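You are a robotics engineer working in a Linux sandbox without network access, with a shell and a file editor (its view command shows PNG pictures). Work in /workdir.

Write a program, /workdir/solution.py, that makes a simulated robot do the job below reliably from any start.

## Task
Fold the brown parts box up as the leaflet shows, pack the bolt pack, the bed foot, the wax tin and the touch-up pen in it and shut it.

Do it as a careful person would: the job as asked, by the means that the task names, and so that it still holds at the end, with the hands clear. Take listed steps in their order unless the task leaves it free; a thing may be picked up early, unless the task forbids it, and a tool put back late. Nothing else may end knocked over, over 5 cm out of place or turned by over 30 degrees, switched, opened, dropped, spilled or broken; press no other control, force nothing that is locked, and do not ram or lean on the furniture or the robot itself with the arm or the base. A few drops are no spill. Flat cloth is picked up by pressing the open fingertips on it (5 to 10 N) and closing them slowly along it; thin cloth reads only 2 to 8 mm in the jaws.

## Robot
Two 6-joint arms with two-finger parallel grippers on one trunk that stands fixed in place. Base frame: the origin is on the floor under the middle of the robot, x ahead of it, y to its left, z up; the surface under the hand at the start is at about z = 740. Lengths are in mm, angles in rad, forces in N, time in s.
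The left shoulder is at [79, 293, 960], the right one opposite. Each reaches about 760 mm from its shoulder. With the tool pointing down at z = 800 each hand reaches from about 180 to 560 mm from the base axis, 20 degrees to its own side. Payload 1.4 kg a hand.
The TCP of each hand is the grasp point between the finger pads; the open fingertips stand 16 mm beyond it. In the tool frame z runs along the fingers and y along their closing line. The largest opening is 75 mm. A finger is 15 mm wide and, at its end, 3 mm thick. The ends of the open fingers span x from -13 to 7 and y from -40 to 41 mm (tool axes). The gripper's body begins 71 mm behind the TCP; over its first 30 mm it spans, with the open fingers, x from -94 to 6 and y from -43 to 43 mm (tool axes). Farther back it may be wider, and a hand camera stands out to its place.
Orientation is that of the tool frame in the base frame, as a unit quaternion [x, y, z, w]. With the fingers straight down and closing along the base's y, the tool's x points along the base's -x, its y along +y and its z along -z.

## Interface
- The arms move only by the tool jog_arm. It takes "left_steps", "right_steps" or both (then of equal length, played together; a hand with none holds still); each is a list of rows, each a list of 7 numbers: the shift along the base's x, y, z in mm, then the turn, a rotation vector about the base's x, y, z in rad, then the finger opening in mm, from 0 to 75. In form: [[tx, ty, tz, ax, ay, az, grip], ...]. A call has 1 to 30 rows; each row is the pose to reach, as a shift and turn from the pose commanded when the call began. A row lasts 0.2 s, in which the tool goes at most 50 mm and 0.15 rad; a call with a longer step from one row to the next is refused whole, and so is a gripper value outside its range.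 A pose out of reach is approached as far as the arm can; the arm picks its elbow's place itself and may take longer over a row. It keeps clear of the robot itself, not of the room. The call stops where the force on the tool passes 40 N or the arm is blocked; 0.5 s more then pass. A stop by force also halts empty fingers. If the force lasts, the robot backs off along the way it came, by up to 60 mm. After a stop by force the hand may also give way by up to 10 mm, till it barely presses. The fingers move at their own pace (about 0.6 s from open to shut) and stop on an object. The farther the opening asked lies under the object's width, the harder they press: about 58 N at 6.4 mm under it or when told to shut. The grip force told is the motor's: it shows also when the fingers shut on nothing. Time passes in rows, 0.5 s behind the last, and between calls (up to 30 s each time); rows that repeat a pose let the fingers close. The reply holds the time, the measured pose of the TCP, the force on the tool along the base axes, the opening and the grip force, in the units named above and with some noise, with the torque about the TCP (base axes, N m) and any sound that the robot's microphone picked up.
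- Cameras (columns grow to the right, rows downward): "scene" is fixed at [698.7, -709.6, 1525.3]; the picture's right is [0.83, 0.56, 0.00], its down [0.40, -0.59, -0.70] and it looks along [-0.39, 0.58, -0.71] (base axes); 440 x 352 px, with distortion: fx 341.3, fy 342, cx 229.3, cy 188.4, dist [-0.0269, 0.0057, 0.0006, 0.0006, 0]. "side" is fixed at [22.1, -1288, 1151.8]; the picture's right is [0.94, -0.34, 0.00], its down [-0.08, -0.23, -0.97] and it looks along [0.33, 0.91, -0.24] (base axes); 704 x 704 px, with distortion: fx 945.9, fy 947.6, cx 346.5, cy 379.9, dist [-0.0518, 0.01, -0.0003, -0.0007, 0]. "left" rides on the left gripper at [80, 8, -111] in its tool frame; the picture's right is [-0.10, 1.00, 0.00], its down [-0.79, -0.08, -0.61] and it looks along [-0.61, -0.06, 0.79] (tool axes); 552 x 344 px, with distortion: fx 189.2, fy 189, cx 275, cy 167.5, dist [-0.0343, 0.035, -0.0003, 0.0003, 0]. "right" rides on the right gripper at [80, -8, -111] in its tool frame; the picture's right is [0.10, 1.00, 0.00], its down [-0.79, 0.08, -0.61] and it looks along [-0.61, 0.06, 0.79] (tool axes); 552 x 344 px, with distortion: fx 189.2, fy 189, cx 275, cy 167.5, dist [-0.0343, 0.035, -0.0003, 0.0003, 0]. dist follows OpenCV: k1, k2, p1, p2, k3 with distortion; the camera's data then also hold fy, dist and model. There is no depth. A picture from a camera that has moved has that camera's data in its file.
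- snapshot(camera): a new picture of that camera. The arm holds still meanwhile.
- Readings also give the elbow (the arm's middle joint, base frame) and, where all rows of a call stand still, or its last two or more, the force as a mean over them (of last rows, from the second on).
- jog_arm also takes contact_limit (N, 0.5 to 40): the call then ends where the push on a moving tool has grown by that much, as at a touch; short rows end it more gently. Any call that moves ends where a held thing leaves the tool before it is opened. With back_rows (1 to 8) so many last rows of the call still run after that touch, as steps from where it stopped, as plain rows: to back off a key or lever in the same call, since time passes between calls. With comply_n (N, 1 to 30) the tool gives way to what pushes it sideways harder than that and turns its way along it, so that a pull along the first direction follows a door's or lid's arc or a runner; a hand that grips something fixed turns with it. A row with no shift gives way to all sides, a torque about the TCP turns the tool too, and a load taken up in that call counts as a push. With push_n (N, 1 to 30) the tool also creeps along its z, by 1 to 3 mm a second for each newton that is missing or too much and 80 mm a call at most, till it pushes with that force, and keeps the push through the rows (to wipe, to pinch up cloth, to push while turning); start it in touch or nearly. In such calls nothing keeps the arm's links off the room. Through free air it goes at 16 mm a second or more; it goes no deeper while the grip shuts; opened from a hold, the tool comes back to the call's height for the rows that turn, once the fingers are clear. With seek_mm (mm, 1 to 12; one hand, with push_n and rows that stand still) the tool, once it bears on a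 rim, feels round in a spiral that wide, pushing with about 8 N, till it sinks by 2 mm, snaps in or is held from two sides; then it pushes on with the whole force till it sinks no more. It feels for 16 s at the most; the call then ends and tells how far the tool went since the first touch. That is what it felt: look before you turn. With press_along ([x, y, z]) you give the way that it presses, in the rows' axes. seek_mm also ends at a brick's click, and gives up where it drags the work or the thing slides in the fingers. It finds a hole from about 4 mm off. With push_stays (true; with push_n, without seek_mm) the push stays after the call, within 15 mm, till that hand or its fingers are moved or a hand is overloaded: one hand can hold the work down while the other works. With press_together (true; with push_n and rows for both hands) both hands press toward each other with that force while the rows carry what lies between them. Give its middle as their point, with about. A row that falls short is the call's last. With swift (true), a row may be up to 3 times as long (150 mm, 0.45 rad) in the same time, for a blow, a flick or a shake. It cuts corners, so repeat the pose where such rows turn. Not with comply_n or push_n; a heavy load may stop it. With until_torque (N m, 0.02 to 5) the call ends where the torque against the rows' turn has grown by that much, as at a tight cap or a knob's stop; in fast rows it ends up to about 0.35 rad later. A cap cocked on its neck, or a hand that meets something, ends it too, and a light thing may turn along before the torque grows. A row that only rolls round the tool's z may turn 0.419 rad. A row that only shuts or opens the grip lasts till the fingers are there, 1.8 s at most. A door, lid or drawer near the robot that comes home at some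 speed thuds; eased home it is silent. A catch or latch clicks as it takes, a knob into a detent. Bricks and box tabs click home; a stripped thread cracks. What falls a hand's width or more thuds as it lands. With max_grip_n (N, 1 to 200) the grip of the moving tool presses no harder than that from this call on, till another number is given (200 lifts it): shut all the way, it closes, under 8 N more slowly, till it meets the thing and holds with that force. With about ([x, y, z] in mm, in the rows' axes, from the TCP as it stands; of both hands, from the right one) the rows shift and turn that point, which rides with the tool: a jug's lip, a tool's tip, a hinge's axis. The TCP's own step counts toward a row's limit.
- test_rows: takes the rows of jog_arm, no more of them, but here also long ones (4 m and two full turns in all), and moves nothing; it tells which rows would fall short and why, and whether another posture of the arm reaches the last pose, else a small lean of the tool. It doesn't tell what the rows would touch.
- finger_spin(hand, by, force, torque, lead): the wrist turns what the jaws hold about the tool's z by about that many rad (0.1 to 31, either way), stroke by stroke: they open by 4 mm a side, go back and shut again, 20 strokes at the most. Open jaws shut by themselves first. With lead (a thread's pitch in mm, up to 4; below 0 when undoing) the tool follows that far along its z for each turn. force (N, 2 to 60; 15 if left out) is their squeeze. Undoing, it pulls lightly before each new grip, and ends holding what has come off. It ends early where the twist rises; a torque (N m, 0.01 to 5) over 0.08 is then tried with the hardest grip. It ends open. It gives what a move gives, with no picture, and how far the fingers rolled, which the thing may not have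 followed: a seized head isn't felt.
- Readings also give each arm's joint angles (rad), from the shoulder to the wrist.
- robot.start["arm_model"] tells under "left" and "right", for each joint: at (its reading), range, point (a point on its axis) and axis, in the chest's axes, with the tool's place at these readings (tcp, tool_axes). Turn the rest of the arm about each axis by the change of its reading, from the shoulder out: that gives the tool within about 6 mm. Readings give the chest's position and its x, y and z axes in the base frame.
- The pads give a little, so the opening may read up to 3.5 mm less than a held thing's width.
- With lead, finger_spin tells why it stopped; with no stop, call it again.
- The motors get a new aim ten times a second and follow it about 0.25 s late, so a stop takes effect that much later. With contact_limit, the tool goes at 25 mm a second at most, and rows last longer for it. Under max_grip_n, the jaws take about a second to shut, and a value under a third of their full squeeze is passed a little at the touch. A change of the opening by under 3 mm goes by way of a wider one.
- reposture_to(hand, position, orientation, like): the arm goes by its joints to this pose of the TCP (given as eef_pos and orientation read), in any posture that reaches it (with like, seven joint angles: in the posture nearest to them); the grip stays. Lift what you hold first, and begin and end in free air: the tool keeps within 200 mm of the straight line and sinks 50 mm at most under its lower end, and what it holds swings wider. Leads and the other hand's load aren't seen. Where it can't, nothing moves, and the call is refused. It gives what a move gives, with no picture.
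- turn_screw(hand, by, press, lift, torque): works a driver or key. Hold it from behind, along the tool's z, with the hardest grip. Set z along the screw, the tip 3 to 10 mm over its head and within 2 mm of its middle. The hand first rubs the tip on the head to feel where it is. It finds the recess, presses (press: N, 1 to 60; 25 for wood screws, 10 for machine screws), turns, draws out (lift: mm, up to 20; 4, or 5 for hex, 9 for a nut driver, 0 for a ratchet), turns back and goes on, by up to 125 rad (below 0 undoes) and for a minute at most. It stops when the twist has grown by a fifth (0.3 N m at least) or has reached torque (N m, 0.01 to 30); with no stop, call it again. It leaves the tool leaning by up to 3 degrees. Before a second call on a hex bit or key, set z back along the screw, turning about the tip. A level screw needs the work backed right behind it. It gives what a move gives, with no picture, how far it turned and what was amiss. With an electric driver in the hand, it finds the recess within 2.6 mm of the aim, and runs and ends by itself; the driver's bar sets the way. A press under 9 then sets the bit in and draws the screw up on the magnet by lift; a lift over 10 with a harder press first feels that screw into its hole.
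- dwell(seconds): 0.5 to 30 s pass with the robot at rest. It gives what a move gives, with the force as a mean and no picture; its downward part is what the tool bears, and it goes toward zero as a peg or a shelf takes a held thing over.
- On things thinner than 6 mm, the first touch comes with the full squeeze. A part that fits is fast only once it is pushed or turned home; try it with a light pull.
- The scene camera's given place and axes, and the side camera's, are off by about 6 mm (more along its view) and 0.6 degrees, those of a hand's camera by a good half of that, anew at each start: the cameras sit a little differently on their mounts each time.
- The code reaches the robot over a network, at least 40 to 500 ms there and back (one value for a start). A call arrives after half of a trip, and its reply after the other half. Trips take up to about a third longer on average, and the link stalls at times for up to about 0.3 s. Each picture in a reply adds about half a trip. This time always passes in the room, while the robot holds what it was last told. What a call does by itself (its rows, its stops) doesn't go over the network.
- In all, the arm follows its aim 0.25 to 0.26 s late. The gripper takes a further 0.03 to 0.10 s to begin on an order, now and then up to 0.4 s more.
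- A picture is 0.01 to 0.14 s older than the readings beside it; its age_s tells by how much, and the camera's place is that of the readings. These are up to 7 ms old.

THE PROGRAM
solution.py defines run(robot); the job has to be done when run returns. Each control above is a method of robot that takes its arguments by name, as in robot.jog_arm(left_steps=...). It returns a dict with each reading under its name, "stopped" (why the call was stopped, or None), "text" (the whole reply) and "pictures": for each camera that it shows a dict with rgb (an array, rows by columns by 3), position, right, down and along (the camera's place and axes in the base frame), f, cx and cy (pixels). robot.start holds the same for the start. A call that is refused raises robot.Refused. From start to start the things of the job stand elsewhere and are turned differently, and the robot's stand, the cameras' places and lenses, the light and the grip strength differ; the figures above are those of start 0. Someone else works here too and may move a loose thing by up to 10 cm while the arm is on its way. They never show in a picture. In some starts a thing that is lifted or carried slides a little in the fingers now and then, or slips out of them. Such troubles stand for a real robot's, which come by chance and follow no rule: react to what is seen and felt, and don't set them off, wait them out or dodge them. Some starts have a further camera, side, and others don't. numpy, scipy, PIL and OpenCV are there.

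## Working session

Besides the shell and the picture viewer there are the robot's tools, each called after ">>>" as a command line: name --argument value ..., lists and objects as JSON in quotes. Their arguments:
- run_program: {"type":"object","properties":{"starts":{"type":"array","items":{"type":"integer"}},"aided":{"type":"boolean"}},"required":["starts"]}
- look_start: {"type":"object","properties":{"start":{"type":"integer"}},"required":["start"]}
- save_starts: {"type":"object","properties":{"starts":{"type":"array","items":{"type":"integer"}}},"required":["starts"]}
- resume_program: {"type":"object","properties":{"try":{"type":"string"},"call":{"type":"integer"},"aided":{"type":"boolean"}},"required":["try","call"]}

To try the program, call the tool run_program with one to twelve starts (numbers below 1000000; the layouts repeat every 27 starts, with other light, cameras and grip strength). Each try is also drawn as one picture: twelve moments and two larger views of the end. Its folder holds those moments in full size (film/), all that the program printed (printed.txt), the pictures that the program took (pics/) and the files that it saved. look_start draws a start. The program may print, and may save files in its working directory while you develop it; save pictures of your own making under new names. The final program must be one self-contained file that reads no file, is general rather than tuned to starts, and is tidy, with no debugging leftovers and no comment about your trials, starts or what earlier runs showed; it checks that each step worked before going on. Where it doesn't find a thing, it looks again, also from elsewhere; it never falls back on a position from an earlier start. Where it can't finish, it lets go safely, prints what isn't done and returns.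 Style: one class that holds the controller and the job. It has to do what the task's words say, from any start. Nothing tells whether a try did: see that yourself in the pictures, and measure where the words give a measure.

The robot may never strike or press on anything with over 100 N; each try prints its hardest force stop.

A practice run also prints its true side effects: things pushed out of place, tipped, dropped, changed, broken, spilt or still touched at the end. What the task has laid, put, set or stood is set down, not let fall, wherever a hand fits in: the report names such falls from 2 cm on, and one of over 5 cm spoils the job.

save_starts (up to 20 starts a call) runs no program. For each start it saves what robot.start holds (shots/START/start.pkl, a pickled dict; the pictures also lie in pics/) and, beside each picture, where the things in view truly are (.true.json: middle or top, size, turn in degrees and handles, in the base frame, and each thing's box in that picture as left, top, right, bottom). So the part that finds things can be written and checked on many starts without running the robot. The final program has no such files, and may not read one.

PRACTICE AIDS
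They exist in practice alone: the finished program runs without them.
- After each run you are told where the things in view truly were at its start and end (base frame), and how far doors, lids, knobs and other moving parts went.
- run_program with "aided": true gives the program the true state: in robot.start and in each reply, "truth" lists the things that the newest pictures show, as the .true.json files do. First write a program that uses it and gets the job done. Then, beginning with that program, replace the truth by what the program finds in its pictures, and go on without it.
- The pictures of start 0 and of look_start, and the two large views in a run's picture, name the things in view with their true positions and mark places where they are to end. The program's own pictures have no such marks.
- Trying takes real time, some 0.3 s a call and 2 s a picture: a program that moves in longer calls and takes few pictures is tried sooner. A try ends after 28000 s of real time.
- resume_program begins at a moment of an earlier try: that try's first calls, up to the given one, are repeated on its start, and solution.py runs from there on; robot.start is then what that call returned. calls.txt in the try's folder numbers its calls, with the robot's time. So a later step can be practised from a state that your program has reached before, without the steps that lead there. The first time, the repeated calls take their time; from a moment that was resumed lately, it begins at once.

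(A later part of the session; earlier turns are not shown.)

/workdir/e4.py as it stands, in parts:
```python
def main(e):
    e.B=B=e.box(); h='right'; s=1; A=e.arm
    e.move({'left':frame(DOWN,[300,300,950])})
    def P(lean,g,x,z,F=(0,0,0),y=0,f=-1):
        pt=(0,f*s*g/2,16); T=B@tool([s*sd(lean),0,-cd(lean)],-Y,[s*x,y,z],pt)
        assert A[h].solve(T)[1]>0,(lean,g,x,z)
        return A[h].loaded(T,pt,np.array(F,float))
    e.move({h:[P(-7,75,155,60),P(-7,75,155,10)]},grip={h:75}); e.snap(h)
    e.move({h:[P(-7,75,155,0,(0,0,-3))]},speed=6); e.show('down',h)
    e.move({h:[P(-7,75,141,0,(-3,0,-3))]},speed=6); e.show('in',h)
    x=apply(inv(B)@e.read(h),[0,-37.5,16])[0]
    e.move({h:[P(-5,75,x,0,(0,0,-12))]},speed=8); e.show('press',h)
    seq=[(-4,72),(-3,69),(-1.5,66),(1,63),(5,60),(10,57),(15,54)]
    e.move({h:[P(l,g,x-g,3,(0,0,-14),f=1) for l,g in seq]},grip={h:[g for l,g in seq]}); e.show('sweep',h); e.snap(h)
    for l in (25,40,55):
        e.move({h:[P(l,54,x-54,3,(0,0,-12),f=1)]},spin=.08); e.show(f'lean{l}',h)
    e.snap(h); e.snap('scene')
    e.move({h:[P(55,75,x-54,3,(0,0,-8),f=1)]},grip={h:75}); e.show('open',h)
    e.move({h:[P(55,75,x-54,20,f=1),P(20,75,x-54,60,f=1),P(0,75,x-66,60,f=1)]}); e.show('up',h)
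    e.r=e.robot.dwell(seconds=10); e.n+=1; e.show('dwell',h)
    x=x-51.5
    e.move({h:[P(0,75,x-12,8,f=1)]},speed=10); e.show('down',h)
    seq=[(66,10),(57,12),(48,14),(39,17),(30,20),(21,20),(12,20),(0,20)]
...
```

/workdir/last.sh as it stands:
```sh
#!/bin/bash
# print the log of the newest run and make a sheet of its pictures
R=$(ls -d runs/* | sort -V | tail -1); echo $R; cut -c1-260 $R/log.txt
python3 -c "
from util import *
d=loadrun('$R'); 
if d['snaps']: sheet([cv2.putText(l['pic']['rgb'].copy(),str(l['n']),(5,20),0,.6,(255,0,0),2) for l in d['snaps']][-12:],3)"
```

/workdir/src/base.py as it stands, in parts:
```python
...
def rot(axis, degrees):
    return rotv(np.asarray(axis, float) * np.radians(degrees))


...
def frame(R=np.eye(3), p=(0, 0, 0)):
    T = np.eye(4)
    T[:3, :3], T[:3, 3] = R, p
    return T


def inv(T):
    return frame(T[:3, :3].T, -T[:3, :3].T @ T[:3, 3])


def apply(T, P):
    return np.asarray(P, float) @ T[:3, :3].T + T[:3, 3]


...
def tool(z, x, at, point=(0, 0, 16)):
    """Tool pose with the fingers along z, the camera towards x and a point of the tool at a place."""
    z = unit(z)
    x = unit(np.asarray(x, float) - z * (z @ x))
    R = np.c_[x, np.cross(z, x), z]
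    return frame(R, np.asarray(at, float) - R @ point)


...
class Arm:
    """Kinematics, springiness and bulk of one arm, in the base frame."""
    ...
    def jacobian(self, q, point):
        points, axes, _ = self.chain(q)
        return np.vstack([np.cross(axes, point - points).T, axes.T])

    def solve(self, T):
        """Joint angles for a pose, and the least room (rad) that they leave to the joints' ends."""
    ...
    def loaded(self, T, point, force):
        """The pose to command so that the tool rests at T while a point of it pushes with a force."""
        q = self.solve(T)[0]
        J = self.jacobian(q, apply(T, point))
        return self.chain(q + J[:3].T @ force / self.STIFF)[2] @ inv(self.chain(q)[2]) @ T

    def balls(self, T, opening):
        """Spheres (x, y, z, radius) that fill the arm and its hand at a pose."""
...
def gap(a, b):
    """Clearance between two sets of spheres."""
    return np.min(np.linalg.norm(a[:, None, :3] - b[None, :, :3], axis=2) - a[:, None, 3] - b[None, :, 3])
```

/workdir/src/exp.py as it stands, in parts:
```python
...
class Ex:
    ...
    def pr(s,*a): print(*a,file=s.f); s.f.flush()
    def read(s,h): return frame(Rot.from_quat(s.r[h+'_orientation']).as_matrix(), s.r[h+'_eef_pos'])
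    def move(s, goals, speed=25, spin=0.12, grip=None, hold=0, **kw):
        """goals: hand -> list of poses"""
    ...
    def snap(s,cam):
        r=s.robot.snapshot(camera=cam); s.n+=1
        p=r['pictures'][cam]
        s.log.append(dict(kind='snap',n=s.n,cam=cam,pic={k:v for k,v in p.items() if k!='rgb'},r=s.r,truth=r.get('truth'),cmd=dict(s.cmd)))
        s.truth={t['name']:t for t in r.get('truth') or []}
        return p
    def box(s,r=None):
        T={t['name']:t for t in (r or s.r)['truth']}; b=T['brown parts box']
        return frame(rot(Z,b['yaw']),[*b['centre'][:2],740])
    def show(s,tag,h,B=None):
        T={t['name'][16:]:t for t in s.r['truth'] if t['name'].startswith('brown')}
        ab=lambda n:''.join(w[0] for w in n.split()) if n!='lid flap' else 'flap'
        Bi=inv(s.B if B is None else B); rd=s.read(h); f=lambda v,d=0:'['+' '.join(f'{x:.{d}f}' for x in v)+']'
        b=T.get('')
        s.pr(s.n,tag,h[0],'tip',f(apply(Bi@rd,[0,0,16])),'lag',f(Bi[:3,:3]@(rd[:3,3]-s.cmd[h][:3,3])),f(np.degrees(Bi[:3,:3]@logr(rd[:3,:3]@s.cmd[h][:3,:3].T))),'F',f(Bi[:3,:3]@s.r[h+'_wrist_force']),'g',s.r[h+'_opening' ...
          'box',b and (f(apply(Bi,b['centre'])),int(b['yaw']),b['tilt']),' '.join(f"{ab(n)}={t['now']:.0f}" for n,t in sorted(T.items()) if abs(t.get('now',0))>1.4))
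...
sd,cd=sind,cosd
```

>>> run_program --starts '[17]' --aided true

```text
start 17: the program ran to its end; ended at 169 s after 40 calls; force stops 0; side effects: none; picture: runs/010_start17/film.png
truly, at the start (base frame, mm): brown parts box middle [319.0, -80.0, 741.0], turned 0.0 degrees; bolt pack middle [261.0, -455.0, 751.0], turned -179.0 degrees; brown parts box inside top [319.0, -79.0, 743.0], turned 0.0 degrees; bed foot middle [555.0, -230.0, 751.0], turned -174.0 degrees; wax tin middle [555.0, 91.0, 750.0], turned -40.0 degrees; touch-up pen middle [295.0, 347.0, 749.0], turned 89.0 degrees; brown parts box front wall middle [320.0, -203.0, 741.0], turned to -0.0 degrees (shut 90.0, open 0.0); brown parts box wall top middle [320.0, -232.0, 741.0], turned to -0.0 degrees (shut 90.0, open 0.0); brown parts box inner wall middle [320.0, -260.0, 741.0], turned to 0.0 degrees (shut 90.0, open 0.0); brown parts box right front ear middle [437.0, -202.0, 741.0], turned to -0.0 degrees (shut 90.0, open 0.0); brown parts box left front ear middle [203.0, -203.0, 741.0], turned to -0.0 degrees (shut 90.0, open 0.0); brown parts box right side middle [436.0, -80.0, 741.0], turned to 0.0 degrees (shut 90.0, open 0.0); brown parts box back wall middle [318.0, 42.0, 741.0], turned to -0.0 degrees (shut 90.0, open 0.0); brown parts box left back ear middle [201.0, 41.0, 741.0], turned to 0.0 degrees (shut 90.0, open 0.0); brown parts box left side middle [202.0, -81.0, 741.0], turned to 0.0 degrees (shut 90.0, open 0.0); brown parts box lid middle [318.0, 159.0, 741.0], turned to 0.0 degrees (shut 90.0, open 0.0)
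truly, at the end (base frame, mm): brown parts box middle [315.0, -79.0, 742.0], turned 0.0 degrees; bolt pack middle [261.0, -455.0, 751.0], turned -179.0 degrees; brown parts box inside top [315.0, -78.0, 743.0], turned 0.0 degrees; bed foot middle [555.0, -230.0, 751.0], turned -174.0 degrees; wax tin middle [555.0, 91.0, 750.0], turned -40.0 degrees; touch-up pen middle [295.0, 347.0, 749.0], turned 89.0 degrees; brown parts box right side middle [432.0, -79.0, 742.0], turned to 1.1 degrees (shut 90.0, open 0.0); brown parts box right back ear middle [432.0, 42.0, 742.0], turned to 0.0 degrees (shut 90.0, open 0.0); brown parts box right front ear middle [432.0, -202.0, 742.0], turned to 0.3 degrees (shut 90.0, open 0.0); brown parts box back wall middle [315.0, 43.0, 741.0], turned to -0.0 degrees (shut 90.0, open 0.0); brown parts box front wall middle [315.0, -202.0, 742.0], turned to 0.3 degrees (shut 90.0, open 0.0); brown parts box wall top middle [315.0, -231.0, 742.0], turned to -0.0 degrees (shut 90.0, open 0.0); brown parts box lid flap middle [315.0, 272.0, 741.0], turned to 0.0 degrees (shut 90.0, open 0.0); brown parts box inner wall middle [315.0, -259.0, 742.0], turned to -0.0 degrees (shut 90.0, open 0.0); brown parts box left side middle [198.0, -79.0, 742.0], turned to 0.0 degrees (shut 90.0, open 0.0); brown parts box lid middle [315.0, 160.0, 741.0], turned to 0.0 degrees (shut 90.0, open 0.0)
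truly, parts that move: brown parts box front wall turns from 90 (shut) to 0 (open) degrees: -0 at the start, -0 to 0.4 on the way, 0.3 at the end; brown parts box wall top turns from 90 (shut) to 0 (open) degrees: -0 at the start, -0 to -0 on the way, -0 at the end; brown parts box inner wall turns from 90 (shut) to 0 (open) degrees: 0 at the start, 0 to 0 on the way, -0 at the end; brown parts box right front ear turns from 90 (shut) to 0 (open) degrees: -0 at the start, -0 to 0.3 on the way, 0.3 at the end; brown parts box left front ear turns from 90 (shut) to 0 (open) degrees: -0 at the start, -0 to -0 on the way, -0 at the end; brown parts box right side turns from 90 (shut) to 0 (open) degrees: 0 at the start, 0 to 1.1 on the way, 1.1 at the end; brown parts box back wall turns from 90 (shut) to 0 (open) degrees: -0 at the start, -0 to 0.1 on the way, -0 at the end; brown parts box left back ear turns from 90 (shut) to 0 (open) degrees: 0 at the start, 0 to 0.1 on the way, 0.1 at the end
```

```bash
cd /workdir; ./last.sh
```

```text
runs/010_start17
4 down r tip [116 -1 5] lag [4 0 10] [0 -1 -0] F [-2 -2 4] g 74.9 0 box ('[0 0 1]', 0, 0) 
5 in r tip [107 -1 5] lag [31 4 10] [1 -6 0] F [5 1 3] g 75.0 0 box ('[0 0 1]', 0, 0) 
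6 press r tip [108 0 3] lag [25 5 33] [0 -5 0] F [3 1 12] g 74.5 0 box ('[0 0 1]', 0, 0) 
7 sweep r tip [109 -0 8] lag [23 10 36] [1 -5 0] F [1 2 16] g 53.5 0 box ('[-1 0 1]', 0, 0) 
9 lean25 r tip [108 -0 11] lag [27 13 34] [1 -6 0] F [-2 -1 14] g 53.7 0 box ('[-1 0 1]', 0, 0) 
10 lean40 r tip [105 -1 16] lag [33 17 40] [2 -9 -0] F [0 1 12] g 53.4 0 box ('[-1 0 1]', 0, 0) 
11 lean55 r tip [101 2 20] lag [29 20 44] [3 -10 -2] F [0 -0 10] g 53.0 0 box ('[-1 0 1]', 0, 0) 
14 open r tip [108 0 30] lag [17 12 30] [2 -7 -1] F [-2 1 5] g 74.4 0 box ('[-1 0 1]', 0, 0) 
15 up r tip [115 1 62] lag [-1 1 2] [0 -0 -0] F [-7 -5 1] g 75.1 0 box ('[-2 0 1]', 0, 0) 
16 dwell r tip [116 1 63] lag [-0 1 2] [0 -0 -0] F [-2 0 -0] g 75.1 0 box ('[-2 0 1]', 0, 0) 
17 down r tip [119 2 12] lag [1 2 4] [0 -0 -0] F [3 2 -0] g 75.1 0 box ('[-2 0 1]', 0, 0) 
18 shut r tip [93 -2 18] lag [-0 -2 -2] [-0 0 0] F [2 2 -1] g 0.0 42 box ('[-2 0 1]', 0, 0) 
20 bend0 r tip [93 -2 18] lag [-0 -2 -2] [-0 0 0] F [2 1 -0] g 0.0 42 box ('[-2 0 1]', 0, 0) 
21 open r tip [93 -1 18] lag [-0 -1 -2] [0 0 0] F [2 1 -0] g 69.8 0 box ('[-2 0 1]', 0, 0) 
22 dwell r tip [93 -1 18] lag [-0 -1 -2] [0 0 0] F [1 1 -0] g 69.8 0 box ('[-2 0 1]', 0, 0) 
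23 shut r tip [92 -2 19] lag [-0 -1 -1] [-0 0 0] F [-1 -2 -1] g 0.1 39 box ('[-2 0 1]', 0, 0) 
24 bend15 r tip [87 -0 17] lag [-0 -0 -2] [0 1 0] F [2 1 -1] g 0.1 38 box ('[-2 0 1]', 0, 0) 
25 open r tip [91 -1 21] lag [-2 -1 1] [-0 -0 -0] F [-3 -1 0] g 70.3 0 box ('[-2 0 1]', 0, 0) 
26 dwell r tip [92 -1 22] lag [-1 -1 1] [-0 -0 -0] F [-3 -2 0] g 70.3 0 box ('[-2 0 1]', 0, 0) 
27 shut r tip [92 0 21] lag [-1 0 1] [-0 -0 -0] F [-2 -0 -1] g 0.0 43 box ('[-2 0 1]', 0, 0) 
28 bend30 r tip [83 -0 16] lag [-0 -0 -2] [-0 0 0] F [1 0 -1] g 0.0 42 box ('[-2 0 1]', 0, 0) 
29 open r tip [92 -1 22] lag [-1 -1 2] [-0 -0 0] F [-4 -1 0] g 70.2 0 box ('[-3 0 1]', 0, 0) 
30 dwell r tip [92 -1 22] lag [-1 -1 2] [-0 -0 0] F [-2 -1 -0] g 70.2 0 box ('[-3 0 1]', 0, 0) 
31 shut r tip [92 1 22] lag [-0 1 2] [0 -0 -0] F [-2 -1 0] g 0.1 42 box ('[-3 0 1]', 0, 0) 
32 bend45 r tip [80 1 16] lag [0 1 1] [0 0 0] F [-0 -2 2] g 0.1 42 box ('[-3 0 1]', 0, 0) 
33 open r tip [91 0 22] lag [-2 0 2] [-0 -0 0] F [0 1 -0] g 70.5 0 box ('[-4 1 2]', 0, 0) 
34 dwell r tip [92 0 22] lag [-1 0 2] [-0 -0 0] F [-2 -0 1] g 70.5 0 box ('[-4 1 2]', 0, 0) 
35 shut r tip [93 1 21] lag [-0 1 1] [0 -0 -0] F [-0 -1 -1] g 0.0 39 box ('[-4 1 2]', 0, 0) 
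36 up r tip [92 -1 96] lag [-1 -0 -4] [-0 0 0] F [0 -1 -1] g 69.9 0 box ('[-4 1 2]', 0, 0) 
39 dwell r tip [93 -0 98] lag [0 -0 -2] [0 0 0] F [-0 -0 -1] g 69.9 0 box ('[-4 1 2]', 0, 0) 
40 dwell r tip [93 0 98] lag [0 0 -2] [-0 0 0] F [1 0 -0] g 69.9 0 box ('[-4 1 2]', 0, 0) 
```

```bash
cd /workdir; python3 - <<'E'
s=open('e4.py').read()
a=s.index("    e.move({h:[P(-7,75,155,0,(0,0,-3))]}"); b=s.index("    for l in (25,40,55)")
s=s[:a]+'''    e.move({h:[P(-7,75,153,0,(0,0,-1.5))]},speed=6); e.show('down',h)
    e.move({h:[P(-7,75,138,0,(-3,0,-1.5))]},speed=6); e.show('in',h)
    x=apply(inv(B)@e.read(h),[0,-37.5,16])[0]
    e.move({h:[P(-5,75,x,0,(-2,0,-12))]},speed=8); e.show('press',h); e.snap(h)
    seq=[(-4,72),(-3,69),(-2,66),(-1,63),(2,60),(6,57),(12,54)]
    for l,g in seq:
        e.move({h:[P(l,g,x-g,3,(0,0,-14),f=1)]},grip={h:g}); e.show(f'sweep{l}',h)
        if l>-3: e.snap(h)
    T={t['name'][16:]:t for t in e.r['truth']}
    if T['right side']['now']<4: return
'''+s[b:]
open('e4.py','w').write(s)
E
cat src/base.py src/exp.py e4.py > solution.py
```

```text
(no output)
```

>>> run_program --starts '[17]' --aided true

```text
start 17: the program ran to its end; ended at 20 s after 19 calls; force stops 0; side effects: parts box is still touched; picture: runs/011_start17/film.png
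truly, at the start (base frame, mm): brown parts box middle [319.0, -80.0, 741.0], turned 0.0 degrees; bolt pack middle [261.0, -455.0, 751.0], turned -179.0 degrees; brown parts box inside top [319.0, -79.0, 743.0], turned 0.0 degrees; bed foot middle [555.0, -230.0, 751.0], turned -174.0 degrees; wax tin middle [555.0, 91.0, 750.0], turned -40.0 degrees; touch-up pen middle [295.0, 347.0, 749.0], turned 89.0 degrees; brown parts box front wall middle [320.0, -203.0, 741.0], turned to -0.0 degrees (shut 90.0, open 0.0); brown parts box wall top middle [320.0, -232.0, 741.0], turned to -0.0 degrees (shut 90.0, open 0.0); brown parts box inner wall middle [320.0, -260.0, 741.0], turned to 0.0 degrees (shut 90.0, open 0.0); brown parts box right front ear middle [437.0, -202.0, 741.0], turned to -0.0 degrees (shut 90.0, open 0.0); brown parts box left front ear middle [203.0, -203.0, 741.0], turned to -0.0 degrees (shut 90.0, open 0.0); brown parts box right side middle [436.0, -80.0, 741.0], turned to 0.0 degrees (shut 90.0, open 0.0); brown parts box back wall middle [318.0, 42.0, 741.0], turned to -0.0 degrees (shut 90.0, open 0.0); brown parts box left back ear middle [201.0, 41.0, 741.0], turned to 0.0 degrees (shut 90.0, open 0.0); brown parts box left side middle [202.0, -81.0, 741.0], turned to 0.0 degrees (shut 90.0, open 0.0); brown parts box lid middle [318.0, 159.0, 741.0], turned to 0.0 degrees (shut 90.0, open 0.0)
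truly, at the end (base frame, mm): brown parts box middle [311.0, -78.0, 741.0], turned 0.0 degrees; bolt pack middle [261.0, -455.0, 751.0], turned -179.0 degrees; brown parts box inside top [311.0, -77.0, 743.0], turned 0.0 degrees; bed foot middle [555.0, -230.0, 751.0], turned -174.0 degrees; wax tin middle [555.0, 91.0, 750.0], turned -40.0 degrees; touch-up pen middle [295.0, 347.0, 749.0], turned 89.0 degrees; brown parts box right side middle [428.0, -79.0, 742.0], turned to 0.6 degrees (shut 90.0, open 0.0); brown parts box right back ear middle [429.0, 42.0, 742.0], turned to 0.1 degrees (shut 90.0, open 0.0); brown parts box right front ear middle [427.0, -202.0, 742.0], turned to -0.0 degrees (shut 90.0, open 0.0); brown parts box back wall middle [312.0, 44.0, 741.0], turned to 0.1 degrees (shut 90.0, open 0.0); brown parts box front wall middle [310.0, -201.0, 742.0], turned to 0.2 degrees (shut 90.0, open 0.0); brown parts box wall top middle [310.0, -230.0, 742.0], turned to -0.0 degrees (shut 90.0, open 0.0); brown parts box inner wall middle [310.0, -258.0, 742.0], turned to -0.0 degrees (shut 90.0, open 0.0); brown parts box lid flap middle [314.0, 273.0, 742.0], turned to 0.0 degrees (shut 90.0, open 0.0); brown parts box left side middle [194.0, -78.0, 742.0], turned to -0.0 degrees (shut 90.0, open 0.0); brown parts box right lid wing middle [420.0, 164.0, 741.0], turned to 0.0 degrees (shut 90.0, open 0.0)
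truly, parts that move: brown parts box front wall turns from 90 (shut) to 0 (open) degrees: -0 at the start, -0 to 0.3 on the way, 0.2 at the end; brown parts box wall top turns from 90 (shut) to 0 (open) degrees: -0 at the start, -0 to -0 on the way, -0 at the end; brown parts box inner wall turns from 90 (shut) to 0 (open) degrees: 0 at the start, 0 to 0 on the way, -0 at the end; brown parts box right front ear turns from 90 (shut) to 0 (open) degrees: -0 at the start, -0 to -0 on the way, -0 at the end; brown parts box left front ear turns from 90 (shut) to 0 (open) degrees: -0 at the start, -0 to -0 on the way, -0 at the end; brown parts box right side turns from 90 (shut) to 0 (open) degrees: 0 at the start, 0 to 6.4 on the way, 0.6 at the end; brown parts box back wall turns from 90 (shut) to 0 (open) degrees: -0 at the start, -0 to 0.1 on the way, 0.1 at the end; brown parts box left back ear turns from 90 (shut) to 0 (open) degrees: 0 at the start, 0 to 0 on the way, 0 at the end
```

```bash
cd /workdir; ./last.sh
```

```text
runs/011_start17
4 down r tip [115 -1 5] lag [2 -1 5] [-0 -0 -0] F [-4 -3 2] g 75.0 0 box ('[0 0 1]', 0, 0) 
5 in r tip [100 -0 6] lag [24 4 7] [1 -5 0] F [6 3 0] g 75.0 0 box ('[-5 1 2]', 0, 0) 
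6 press r tip [98 -1 3] lag [37 7 32] [1 -8 1] F [5 1 12] g 75.0 0 box ('[-6 1 1]', 0, 0) 
8 sweep-4 r tip [101 -0 3] lag [2 -1 37] [-0 0 -0] F [1 -1 14] g 73.2 7 box ('[-6 1 1]', 0, 0) 
9 sweep-3 r tip [102 0 3] lag [3 -0 37] [-0 -0 -0] F [2 1 15] g 70.4 6 box ('[-6 1 1]', 0, 0) rs=2
10 sweep-2 r tip [103 -0 3] lag [5 0 37] [-0 -1 -0] F [4 2 15] g 67.5 7 box ('[-7 1 1]', 0, 0) rs=4
12 sweep-1 r tip [104 1 4] lag [6 2 36] [-0 -1 0] F [2 2 15] g 64.7 6 box ('[-8 1 1]', 0, 0) rs=5
14 sweep2 r tip [104 1 5] lag [10 3 36] [1 -2 0] F [2 1 16] g 61.4 4 box ('[-8 2 1]', 0, 0) rs=6
16 sweep6 r tip [103 -0 6] lag [13 5 35] [1 -3 0] F [2 1 15] g 57.2 0 box ('[-8 2 1]', 0, 0) 
18 sweep12 r tip [101 -0 8] lag [19 9 35] [1 -4 0] F [2 3 15] g 54.3 0 box ('[-8 2 1]', 0, 0) 
```

```bash
cd /workdir; python3 - <<'E'
s=open('e4.py').read()
a=s.index("    e.move({h:[P(-7,75,155,60)"); b=s.index("    for l in (25,40,55)")
s=s[:a]+'''    for F,seq in ((14,[(-5,72),(-5,68),(0,65),(8,62),(16,58),(24,54)]),(26,[(-5,72),(-5,68),(0,65),(8,62),(16,58),(24,54)]),(26,[(-5,70),(-5,65),(-2,60),(1,55),(4,50),(7,45)])):
        e.B=B=e.box()
        e.move({h:[P(-7,75,155,40),P(-7,75,155,10)]},grip={h:75})
        e.move({h:[P(-7,75,153,0,(0,0,-1.5))]},speed=6); e.show('down',h)
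        e.move({h:[P(-7,75,138,0,(-3,0,-1.5))]},speed=6); e.show('in',h)
        x=apply(inv(B)@e.read(h),[0,-37.5,16])[0]
        e.move({h:[P(-6,75,x,0,(0,0,-F))]},speed=8); e.show('press',h)
        e.move({h:[P(l,g,x-g,3,(0,0,-F),f=1) for l,g in seq]},grip={h:[g for l,g in seq]},spin=.149); e.show(f'sweep',h)
        e.snap(h)
        T={t['name'][16:]:t for t in e.r['truth']}
        if T['right side']['now']>8: break
    else: return
'''+s[b:]
open('e4.py','w').write(s)
E
cat src/base.py src/exp.py e4.py > solution.py
```

```text
(no output)
```

>>> run_program --starts '[17]' --aided true

```text
start 17: the program ran to its end; ended at 32 s after 19 calls; force stops 2, the hardest at 40 N; side effects: none; picture: runs/012_start17/film.png
truly, at the start (base frame, mm): brown parts box middle [319.0, -80.0, 741.0], turned 0.0 degrees; bolt pack middle [261.0, -455.0, 751.0], turned -179.0 degrees; brown parts box inside top [319.0, -79.0, 743.0], turned 0.0 degrees; bed foot middle [555.0, -230.0, 751.0], turned -174.0 degrees; wax tin middle [555.0, 91.0, 750.0], turned -40.0 degrees; touch-up pen middle [295.0, 347.0, 749.0], turned 89.0 degrees; brown parts box front wall middle [320.0, -203.0, 741.0], turned to -0.0 degrees (shut 90.0, open 0.0); brown parts box wall top middle [320.0, -232.0, 741.0], turned to -0.0 degrees (shut 90.0, open 0.0); brown parts box inner wall middle [320.0, -260.0, 741.0], turned to 0.0 degrees (shut 90.0, open 0.0); brown parts box right front ear middle [437.0, -202.0, 741.0], turned to -0.0 degrees (shut 90.0, open 0.0); brown parts box left front ear middle [203.0, -203.0, 741.0], turned to -0.0 degrees (shut 90.0, open 0.0); brown parts box right side middle [436.0, -80.0, 741.0], turned to 0.0 degrees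 (shut 90.0, open 0.0); brown parts box back wall middle [318.0, 42.0, 741.0], turned to -0.0 degrees (shut 90.0, open 0.0); brown parts box left back ear middle [201.0, 41.0, 741.0], turned to 0.0 degrees (shut 90.0, open 0.0); brown parts box left side middle [202.0, -81.0, 741.0], turned to 0.0 degrees (shut 90.0, open 0.0); brown parts box lid middle [318.0, 159.0, 741.0], turned to 0.0 degrees (shut 90.0, open 0.0)
truly, at the end (base frame, mm): brown parts box middle [291.0, -78.0, 741.0], turned -3.0 degrees; bolt pack middle [261.0, -455.0, 751.0], turned -179.0 degrees; brown parts box inside top [291.0, -76.0, 743.0], turned -3.0 degrees; bed foot middle [555.0, -230.0, 751.0], turned -174.0 degrees; wax tin middle [555.0, 91.0, 750.0], turned -40.0 degrees; touch-up pen middle [295.0, 347.0, 749.0], turned 89.0 degrees; brown parts box right side middle [408.0, -83.0, 742.0], turned to 1.0 degrees (shut 90.0, open 0.0); brown parts box right back ear middle [413.0, 38.0, 742.0], turned to 0.1 degrees (shut 90.0, open 0.0); brown parts box right front ear middle [402.0, -206.0, 742.0], turned to 0.4 degrees (shut 90.0, open 0.0); brown parts box back wall middle [296.0, 44.0, 742.0], turned to 0.0 degrees (shut 90.0, open 0.0); brown parts box front wall middle [285.0, -200.0, 742.0], turned to 0.5 degrees (shut 90.0, open 0.0); brown parts box wall top middle [284.0, -229.0, 742.0], turned to -0.0 degrees (shut 90.0, open 0.0); brown parts box lid flap middle [307.0, 273.0, 742.0], turned to 0.0 degrees (shut 90.0, open 0.0); brown parts box inner wall middle [282.0, -257.0, 742.0], turned to -0.1 degrees (shut 90.0, open 0.0); brown parts box left side middle [174.0, -73.0, 742.0], turned to 0.0 degrees (shut 90.0, open 0.0); brown parts box right lid wing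 middle [409.0, 160.0, 742.0], turned to 0.1 degrees (shut 90.0, open 0.0)
truly, parts that move: brown parts box front wall turns from 90 (shut) to 0 (open) degrees: -0 at the start, -0 to 0.5 on the way, 0.5 at the end; brown parts box wall top turns from 90 (shut) to 0 (open) degrees: -0 at the start, -0 to -0 on the way, -0 at the end; brown parts box inner wall turns from 90 (shut) to 0 (open) degrees: 0 at the start, -0.1 to 0 on the way, -0.1 at the end; brown parts box right front ear turns from 90 (shut) to 0 (open) degrees: -0 at the start, -0 to 0.4 on the way, 0.4 at the end; brown parts box left front ear turns from 90 (shut) to 0 (open) degrees: -0 at the start, -0 to -0 on the way, -0 at the end; brown parts box right side turns from 90 (shut) to 0 (open) degrees: 0 at the start, 0 to 1 on the way, 1 at the end; brown parts box back wall turns from 90 (shut) to 0 (open) degrees: -0 at the start, -0 to 0.1 on the way, 0 at the end; brown parts box left back ear turns from 90 (shut) to 0 (open) degrees: 0 at the start, 0 to 0 on the way, 0 at the end
```

```bash
cd /workdir; ./last.sh
```

```text
runs/012_start17
3 down r tip [116 -1 5] lag [3 -1 5] [0 -1 -0] F [3 1 2] g 75.0 0 box ('[0 0 1]', 0, 0) 
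4 in r tip [98 -1 6] lag [22 4 7] [1 -5 1] F [9 4 3] g 75.0 0 box ('[-7 1 2]', 0, 0) 
5 press r tip [99 -0 3] lag [27 5 37] [-0 -6 0] F [3 2 14] g 75.1 0 box ('[-7 1 2]', 0, 0) 
6 sweep r tip [100 -0 11] lag [33 15 37] [2 -8 1] F [0 -0 13] g 53.0 0 box ('[-10 2 1]', 0, 0) 
9 down r tip [115 1 6] lag [2 1 5] [0 -1 -0] F [5 3 1] g 75.0 0 box ('[-5 0 1]', -1, 0) 
10 in r tip [99 2 6] lag [24 6 6] [2 -5 1] F [5 2 3] g 75.0 0 box ('[-5 0 1]', -1, 0) 
11 press r tip [97 1 1] lag [47 12 63] [0 -11 1] F [2 1 25] g 74.5 0 box ('[-5 0 1]', -1, 0) 
  !! 12 ['stopped in row 5 (right hand): the force on the tool passed its limit at 40 N (the readings are from after the stop); the commanded pose is now the measured one']
12 sweep r tip [101 -1 5] lag [0 0 0] [0 0 0] F [1 1 -0] g 65.2 0 box ('[-11 0 1]', -2, 0) 
15 down r tip [118 4 4] lag [4 4 4] [1 -1 0] F [-3 -2 3] g 75.1 0 box ('[0 0 1]', -2, 0) 
16 in r tip [106 5 4] lag [29 11 5] [2 -6 1] F [4 0 2] g 75.1 0 box ('[0 0 1]', -2, 0) 
17 press r tip [106 5 2] lag [48 16 62] [1 -11 0] F [-3 -1 26] g 75.0 0 box ('[0 0 1]', -2, 0) 
  !! 18 ['stopped in row 6 (right hand): the force on the tool passed its limit at 40 N (the readings are from after the stop); the commanded pose is now the measured one']
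18 sweep r tip [110 3 4] lag [0 0 0] [0 0 0] F [-3 -3 2] g 54.6 0 box ('[-7 -0 1]', -3, 0) 
```

```bash
cd /workdir
cat > e5.py <<'E'
def main(e):
    e.B=B=e.box(); h='left'; A=e.arm
    H=lambda z:B@tool([0,.5,-1],[-1,-.5,0],[-78,-75,z])
    e.move({'right':[H(60),H(10)]},grip={'right':0}); e.move({'right':[H(0),A['right'].loaded(H(3),[0,0,16],-25*Z)]},speed=6); e.show('hold','right')
    def P(lean,g,x,z,F=(0,0,0),y=50):
        pt=(0,g/2,16); T=B@rotB@tool([sd(lean),0,-cd(lean)],Y,[0,0,0],(0,-g/2,16)); T[:3,3]+=B[:3,:3]@[-x,y,z]
        assert A[h].solve(T)[1]>0,(lean,g,x,z)
        return A[h].loaded(T,(0,-g/2,16),B[:3,:3]@np.array(F,float))
    def ang():
        T={t['name'][16:]:t for t in e.r['truth']}; return T['left side']['now'],T['']['tilt']
    def st(tag):
        p=apply(inv(B)@e.read(h),[0,-g/2,16]); q=np.array(e.r[h+'_joint angles'])[Arm.USED]
        J=A[h].jacobian(q,apply(e.read(h),[0,-g/2,16]))[:3]; C=J@(J/Arm.STIFF).T
        F=B[:3,:3].T@np.linalg.solve(C,J@(A[h].solve(e.cmd[h])[0]-q))
        e.pr(f' {e.n} {tag} x{-p[0]:.1f} z{p[2]:.1f} F{F[0]:.1f},{F[2]:.1f} a{ang()}')
    for lean,g,side in ((10,40,0),(30,40,0),(50,40,0),(66,75,0),(30,40,20),(45,0,0)):
        e.B=B=e.box(); rotB=frame(rot(X,-side))
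        e.pr('trial',lean,g,side,'gap',round(gap(A[h].balls(P(lean,g,140,0),g),A['right'].balls(H(3),0))))
        e.move({h:[P(lean,g,160,40),P(lean,g,155,10)]},grip={h:g}); e.snap(h)
        e.move({h:[P(lean,g,155,0,(0,0,-3))]},speed=6); st('down')
        z0=apply(inv(B)@e.read(h),[0,-g/2,16])[2]
        e.move({h:[P(lean,g,143,z0,(7,0,-1.5))]},speed=6); st('in')
        for z,f in ((0,1),(2,2),(5,3),(9,4),(14,5)):
            e.move({h:[P(lean,g,143,z0+z,(7,0,f))]},speed=4); st(f'z{z}')
            if ang()[0]>12 or apply(inv(B)@e.read(h),[0,-g/2,16])[0]>-125: break
        e.snap(h)
        a=ang()[0]
        e.move({h:[P(lean,g,165,18)]},speed=8); st('out')
        if ang()[0]>1.5:
            e.move({h:[P(lean,g,165,60),P(30,g,128,60),P(30,g,128,3,(0,0,-12)),P(30,g,128,40)]},speed=10); st('flat')
E
cat src/base.py src/exp.py e5.py > solution.py
```

```text
(no output)
```

>>> run_program --starts '[13]' --aided true

```text
start 13: the program ran to its end; ended at 83 s after 44 calls; force stops 0; side effects: parts box is still touched; picture: runs/013_start13/film.png
truly, at the start (base frame, mm): brown parts box middle [497.0, -41.0, 741.0], turned -26.0 degrees; bolt pack middle [521.0, -368.0, 751.0], turned -1.0 degrees; brown parts box inside top [498.0, -39.0, 743.0], turned -26.0 degrees; bed foot middle [401.0, -446.0, 751.0], turned -60.0 degrees; wax tin middle [371.0, 194.0, 750.0], turned -58.0 degrees; touch-up pen middle [371.0, 299.0, 749.0], turned 131.0 degrees; brown parts box left side middle [392.0, 11.0, 741.0], turned to 0.0 degrees (shut 90.0, open 0.0); brown parts box left front ear middle [338.0, -99.0, 741.0], turned to -0.0 degrees (shut 90.0, open 0.0); brown parts box left back ear middle [446.0, 120.0, 741.0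], turned to 0.0 degrees (shut 90.0, open 0.0); brown parts box inner wall middle [417.0, -202.0, 741.0], turned to 0.0 degrees (shut 90.0, open 0.0); brown parts box wall top middle [430.0, -176.0, 741.0], turned to -0.0 degrees (shut 90.0, open 0.0); brown parts box front wall middle [443.0, -150.0, 741.0], turned to -0.0 degrees (shut 90.0, open 0.0); brown parts box back wall middle [551.0, 69.0, 741.0], turned to -0.0 degrees (shut 90.0, open 0.0); brown parts box right front ear middle [547.0, -202.0, 741.0], turned to -0.0 degrees (shut 90.0, open 0.0); brown parts box left lid wing middle [508.0, 224.0, 741.0], turned to 0.0 degrees (shut 90.0, open 0.0); brown parts box right side middle [602.0, -93.0, 741.0], turned to 0.0 degrees (shut 90.0, open 0.0)
truly, at the end (base frame, mm): brown parts box middle [497.0, -41.0, 741.0], turned -26.0 degrees; bolt pack middle [521.0, -368.0, 751.0], turned -1.0 degrees; brown parts box inside top [498.0, -39.0, 743.0], turned -26.0 degrees; bed foot middle [401.0, -446.0, 751.0], turned -60.0 degrees; wax tin middle [371.0, 194.0, 750.0], turned -58.0 degrees; touch-up pen middle [371.0, 299.0, 749.0], turned 131.0 degrees; brown parts box left front ear middle [338.0, -99.0, 742.0], turned to 0.1 degrees (shut 90.0, open 0.0); brown parts box front wall middle [443.0, -150.0, 742.0], turned to 0.1 degrees (shut 90.0, open 0.0); brown parts box left side middle [392.0, 11.0, 742.0], turned to 0.1 degrees (shut 90.0, open 0.0); brown parts box left back ear middle [446.0, 120.0, 742.0], turned to -0.0 degrees (shut 90.0, open 0.0); brown parts box wall top middle [430.0, -176.0, 742.0], turned to -0.0 degrees (shut 90.0, open 0.0); brown parts box inner wall middle [417.0, -202.0, 742.0], turned to -0.0 degrees (shut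 90.0, open 0.0); brown parts box right front ear middle [547.0, -202.0, 742.0], turned to 0.0 degrees (shut 90.0, open 0.0); brown parts box back wall middle [551.0, 69.0, 742.0], turned to -0.0 degrees (shut 90.0, open 0.0); brown parts box left lid wing middle [508.0, 224.0, 741.0], turned to 0.0 degrees (shut 90.0, open 0.0); brown parts box right side middle [602.0, -93.0, 742.0], turned to -0.0 degrees (shut 90.0, open 0.0)
truly, parts that move: brown parts box left side turns from 90 (shut) to 0 (open) degrees: 0 at the start, 0 to 0.1 on the way, 0.1 at the end; brown parts box left front ear turns from 90 (shut) to 0 (open) degrees: -0 at the start, -0 to 0.1 on the way, 0.1 at the end; brown parts box left back ear turns from 90 (shut) to 0 (open) degrees: 0 at the start, 0 to 0 on the way, -0 at the end; brown parts box inner wall turns from 90 (shut) to 0 (open) degrees: 0 at the start, 0 to 0 on the way, -0 at the end; brown parts box wall top turns from 90 (shut) to 0 (open) degrees: -0 at the start, -0 to -0 on the way, -0 at the end; brown parts box front wall turns from 90 (shut) to 0 (open) degrees: -0 at the start, -0 to 0.1 on the way, 0.1 at the end; brown parts box back wall turns from 90 (shut) to 0 (open) degrees: -0 at the start, -0 to -0 on the way, -0 at the end; brown parts box right front ear turns from 90 (shut) to 0 (open) degrees: -0 at the start, -0 to -0 on the way, 0 at the end
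```

```bash
cd /workdir; ./last.sh
```

```text
runs/013_start13
2 hold r tip [-83 -79 5] lag [29 80 62] [19 -2 -0] F [-0 0 27] g 0.0 35 box ('[0 -0 1]', -26, 0) 
trial 10 40 0 gap 29
 5 down x160.2 z-1.9 F0.5,-3.0 a(0.1, 90)
 6 in x85.2 z20.3 F0.6,-1.1 a(0.1, 90)
 7 z0 x81.8 z21.6 F-0.2,1.3 a(0.1, 90)
 9 out x162.4 z16.2 F-0.8,1.6 a(0.1, 90)
trial 30 40 0 gap 44
 12 down x162.1 z-1.3 F2.3,-5.5 a(0.1, 90)
 13 in x99.2 z28.1 F1.9,-1.8 a(0.1, 90)
 14 z0 x91.1 z34.3 F-0.6,1.5 a(0.1, 90)
 16 out x163.4 z17.0 F-1.4,1.9 a(0.1, 90)
trial 50 40 0 gap 69
 19 down x161.0 z-0.8 F4.9,-7.3 a(0.1, 90)
 20 in x115.4 z25.5 F1.9,-1.2 a(0.1, 90)
 21 z0 x106.1 z37.2 F0.5,0.3 a(0.1, 90)
 23 out x164.8 z16.9 F-1.0,1.2 a(0.1, 90)
trial 66 75 0 gap 77
  !! 24 ["left hand out of reach, approached as far as the arm can: row 5 (row 5: the arm would meet the robot's body; short by 12.0 mm and 0.0 rad)"]
  !! 26 ["left hand out of reach, approached as far as the arm can: row 1 (row 1: the arm would meet the robot's body; short by 5.0 mm and 0.0 rad)"]
 26 down x159.1 z21.1 F-0.2,0.1 a(0.1, 90)
 27 in x122.4 z43.1 F0.1,-0.3 a(0.1, 90)
 28 z0 x115.7 z54.2 F-0.7,0.9 a(0.1, 90)
  !! 30 ["left hand out of reach, approached as far as the arm can: row 7 (row 7: the arm would meet the robot's body; short by 10.0 mm and 0.035 rad)"]
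 30 out x145.6 z32.9 F0.2,-0.1 a(0.1, 90)
trial 30 40 20 gap 75
 33 down x162.4 z2.2 F5.6,-11.5 a(0.1, 90)
 34 in x98.0 z34.4 F2.8,-2.4 a(0.1, 90)
 35 z0 x87.7 z42.7 F0.2,0.8 a(0.1, 90)
 37 out x167.1 z14.1 F-1.6,3.0 a(0.1, 90)
trial 45 0 0 gap 83
 40 down x163.5 z-2.4 F5.9,-8.0 a(0.1, 90)
 41 in x117.2 z22.2 F2.8,-1.7 a(0.1, 90)
 42 z0 x107.9 z33.1 F1.1,0.2 a(0.1, 90)
 44 out x166.8 z16.1 F-0.6,0.8 a(0.1, 90)
```

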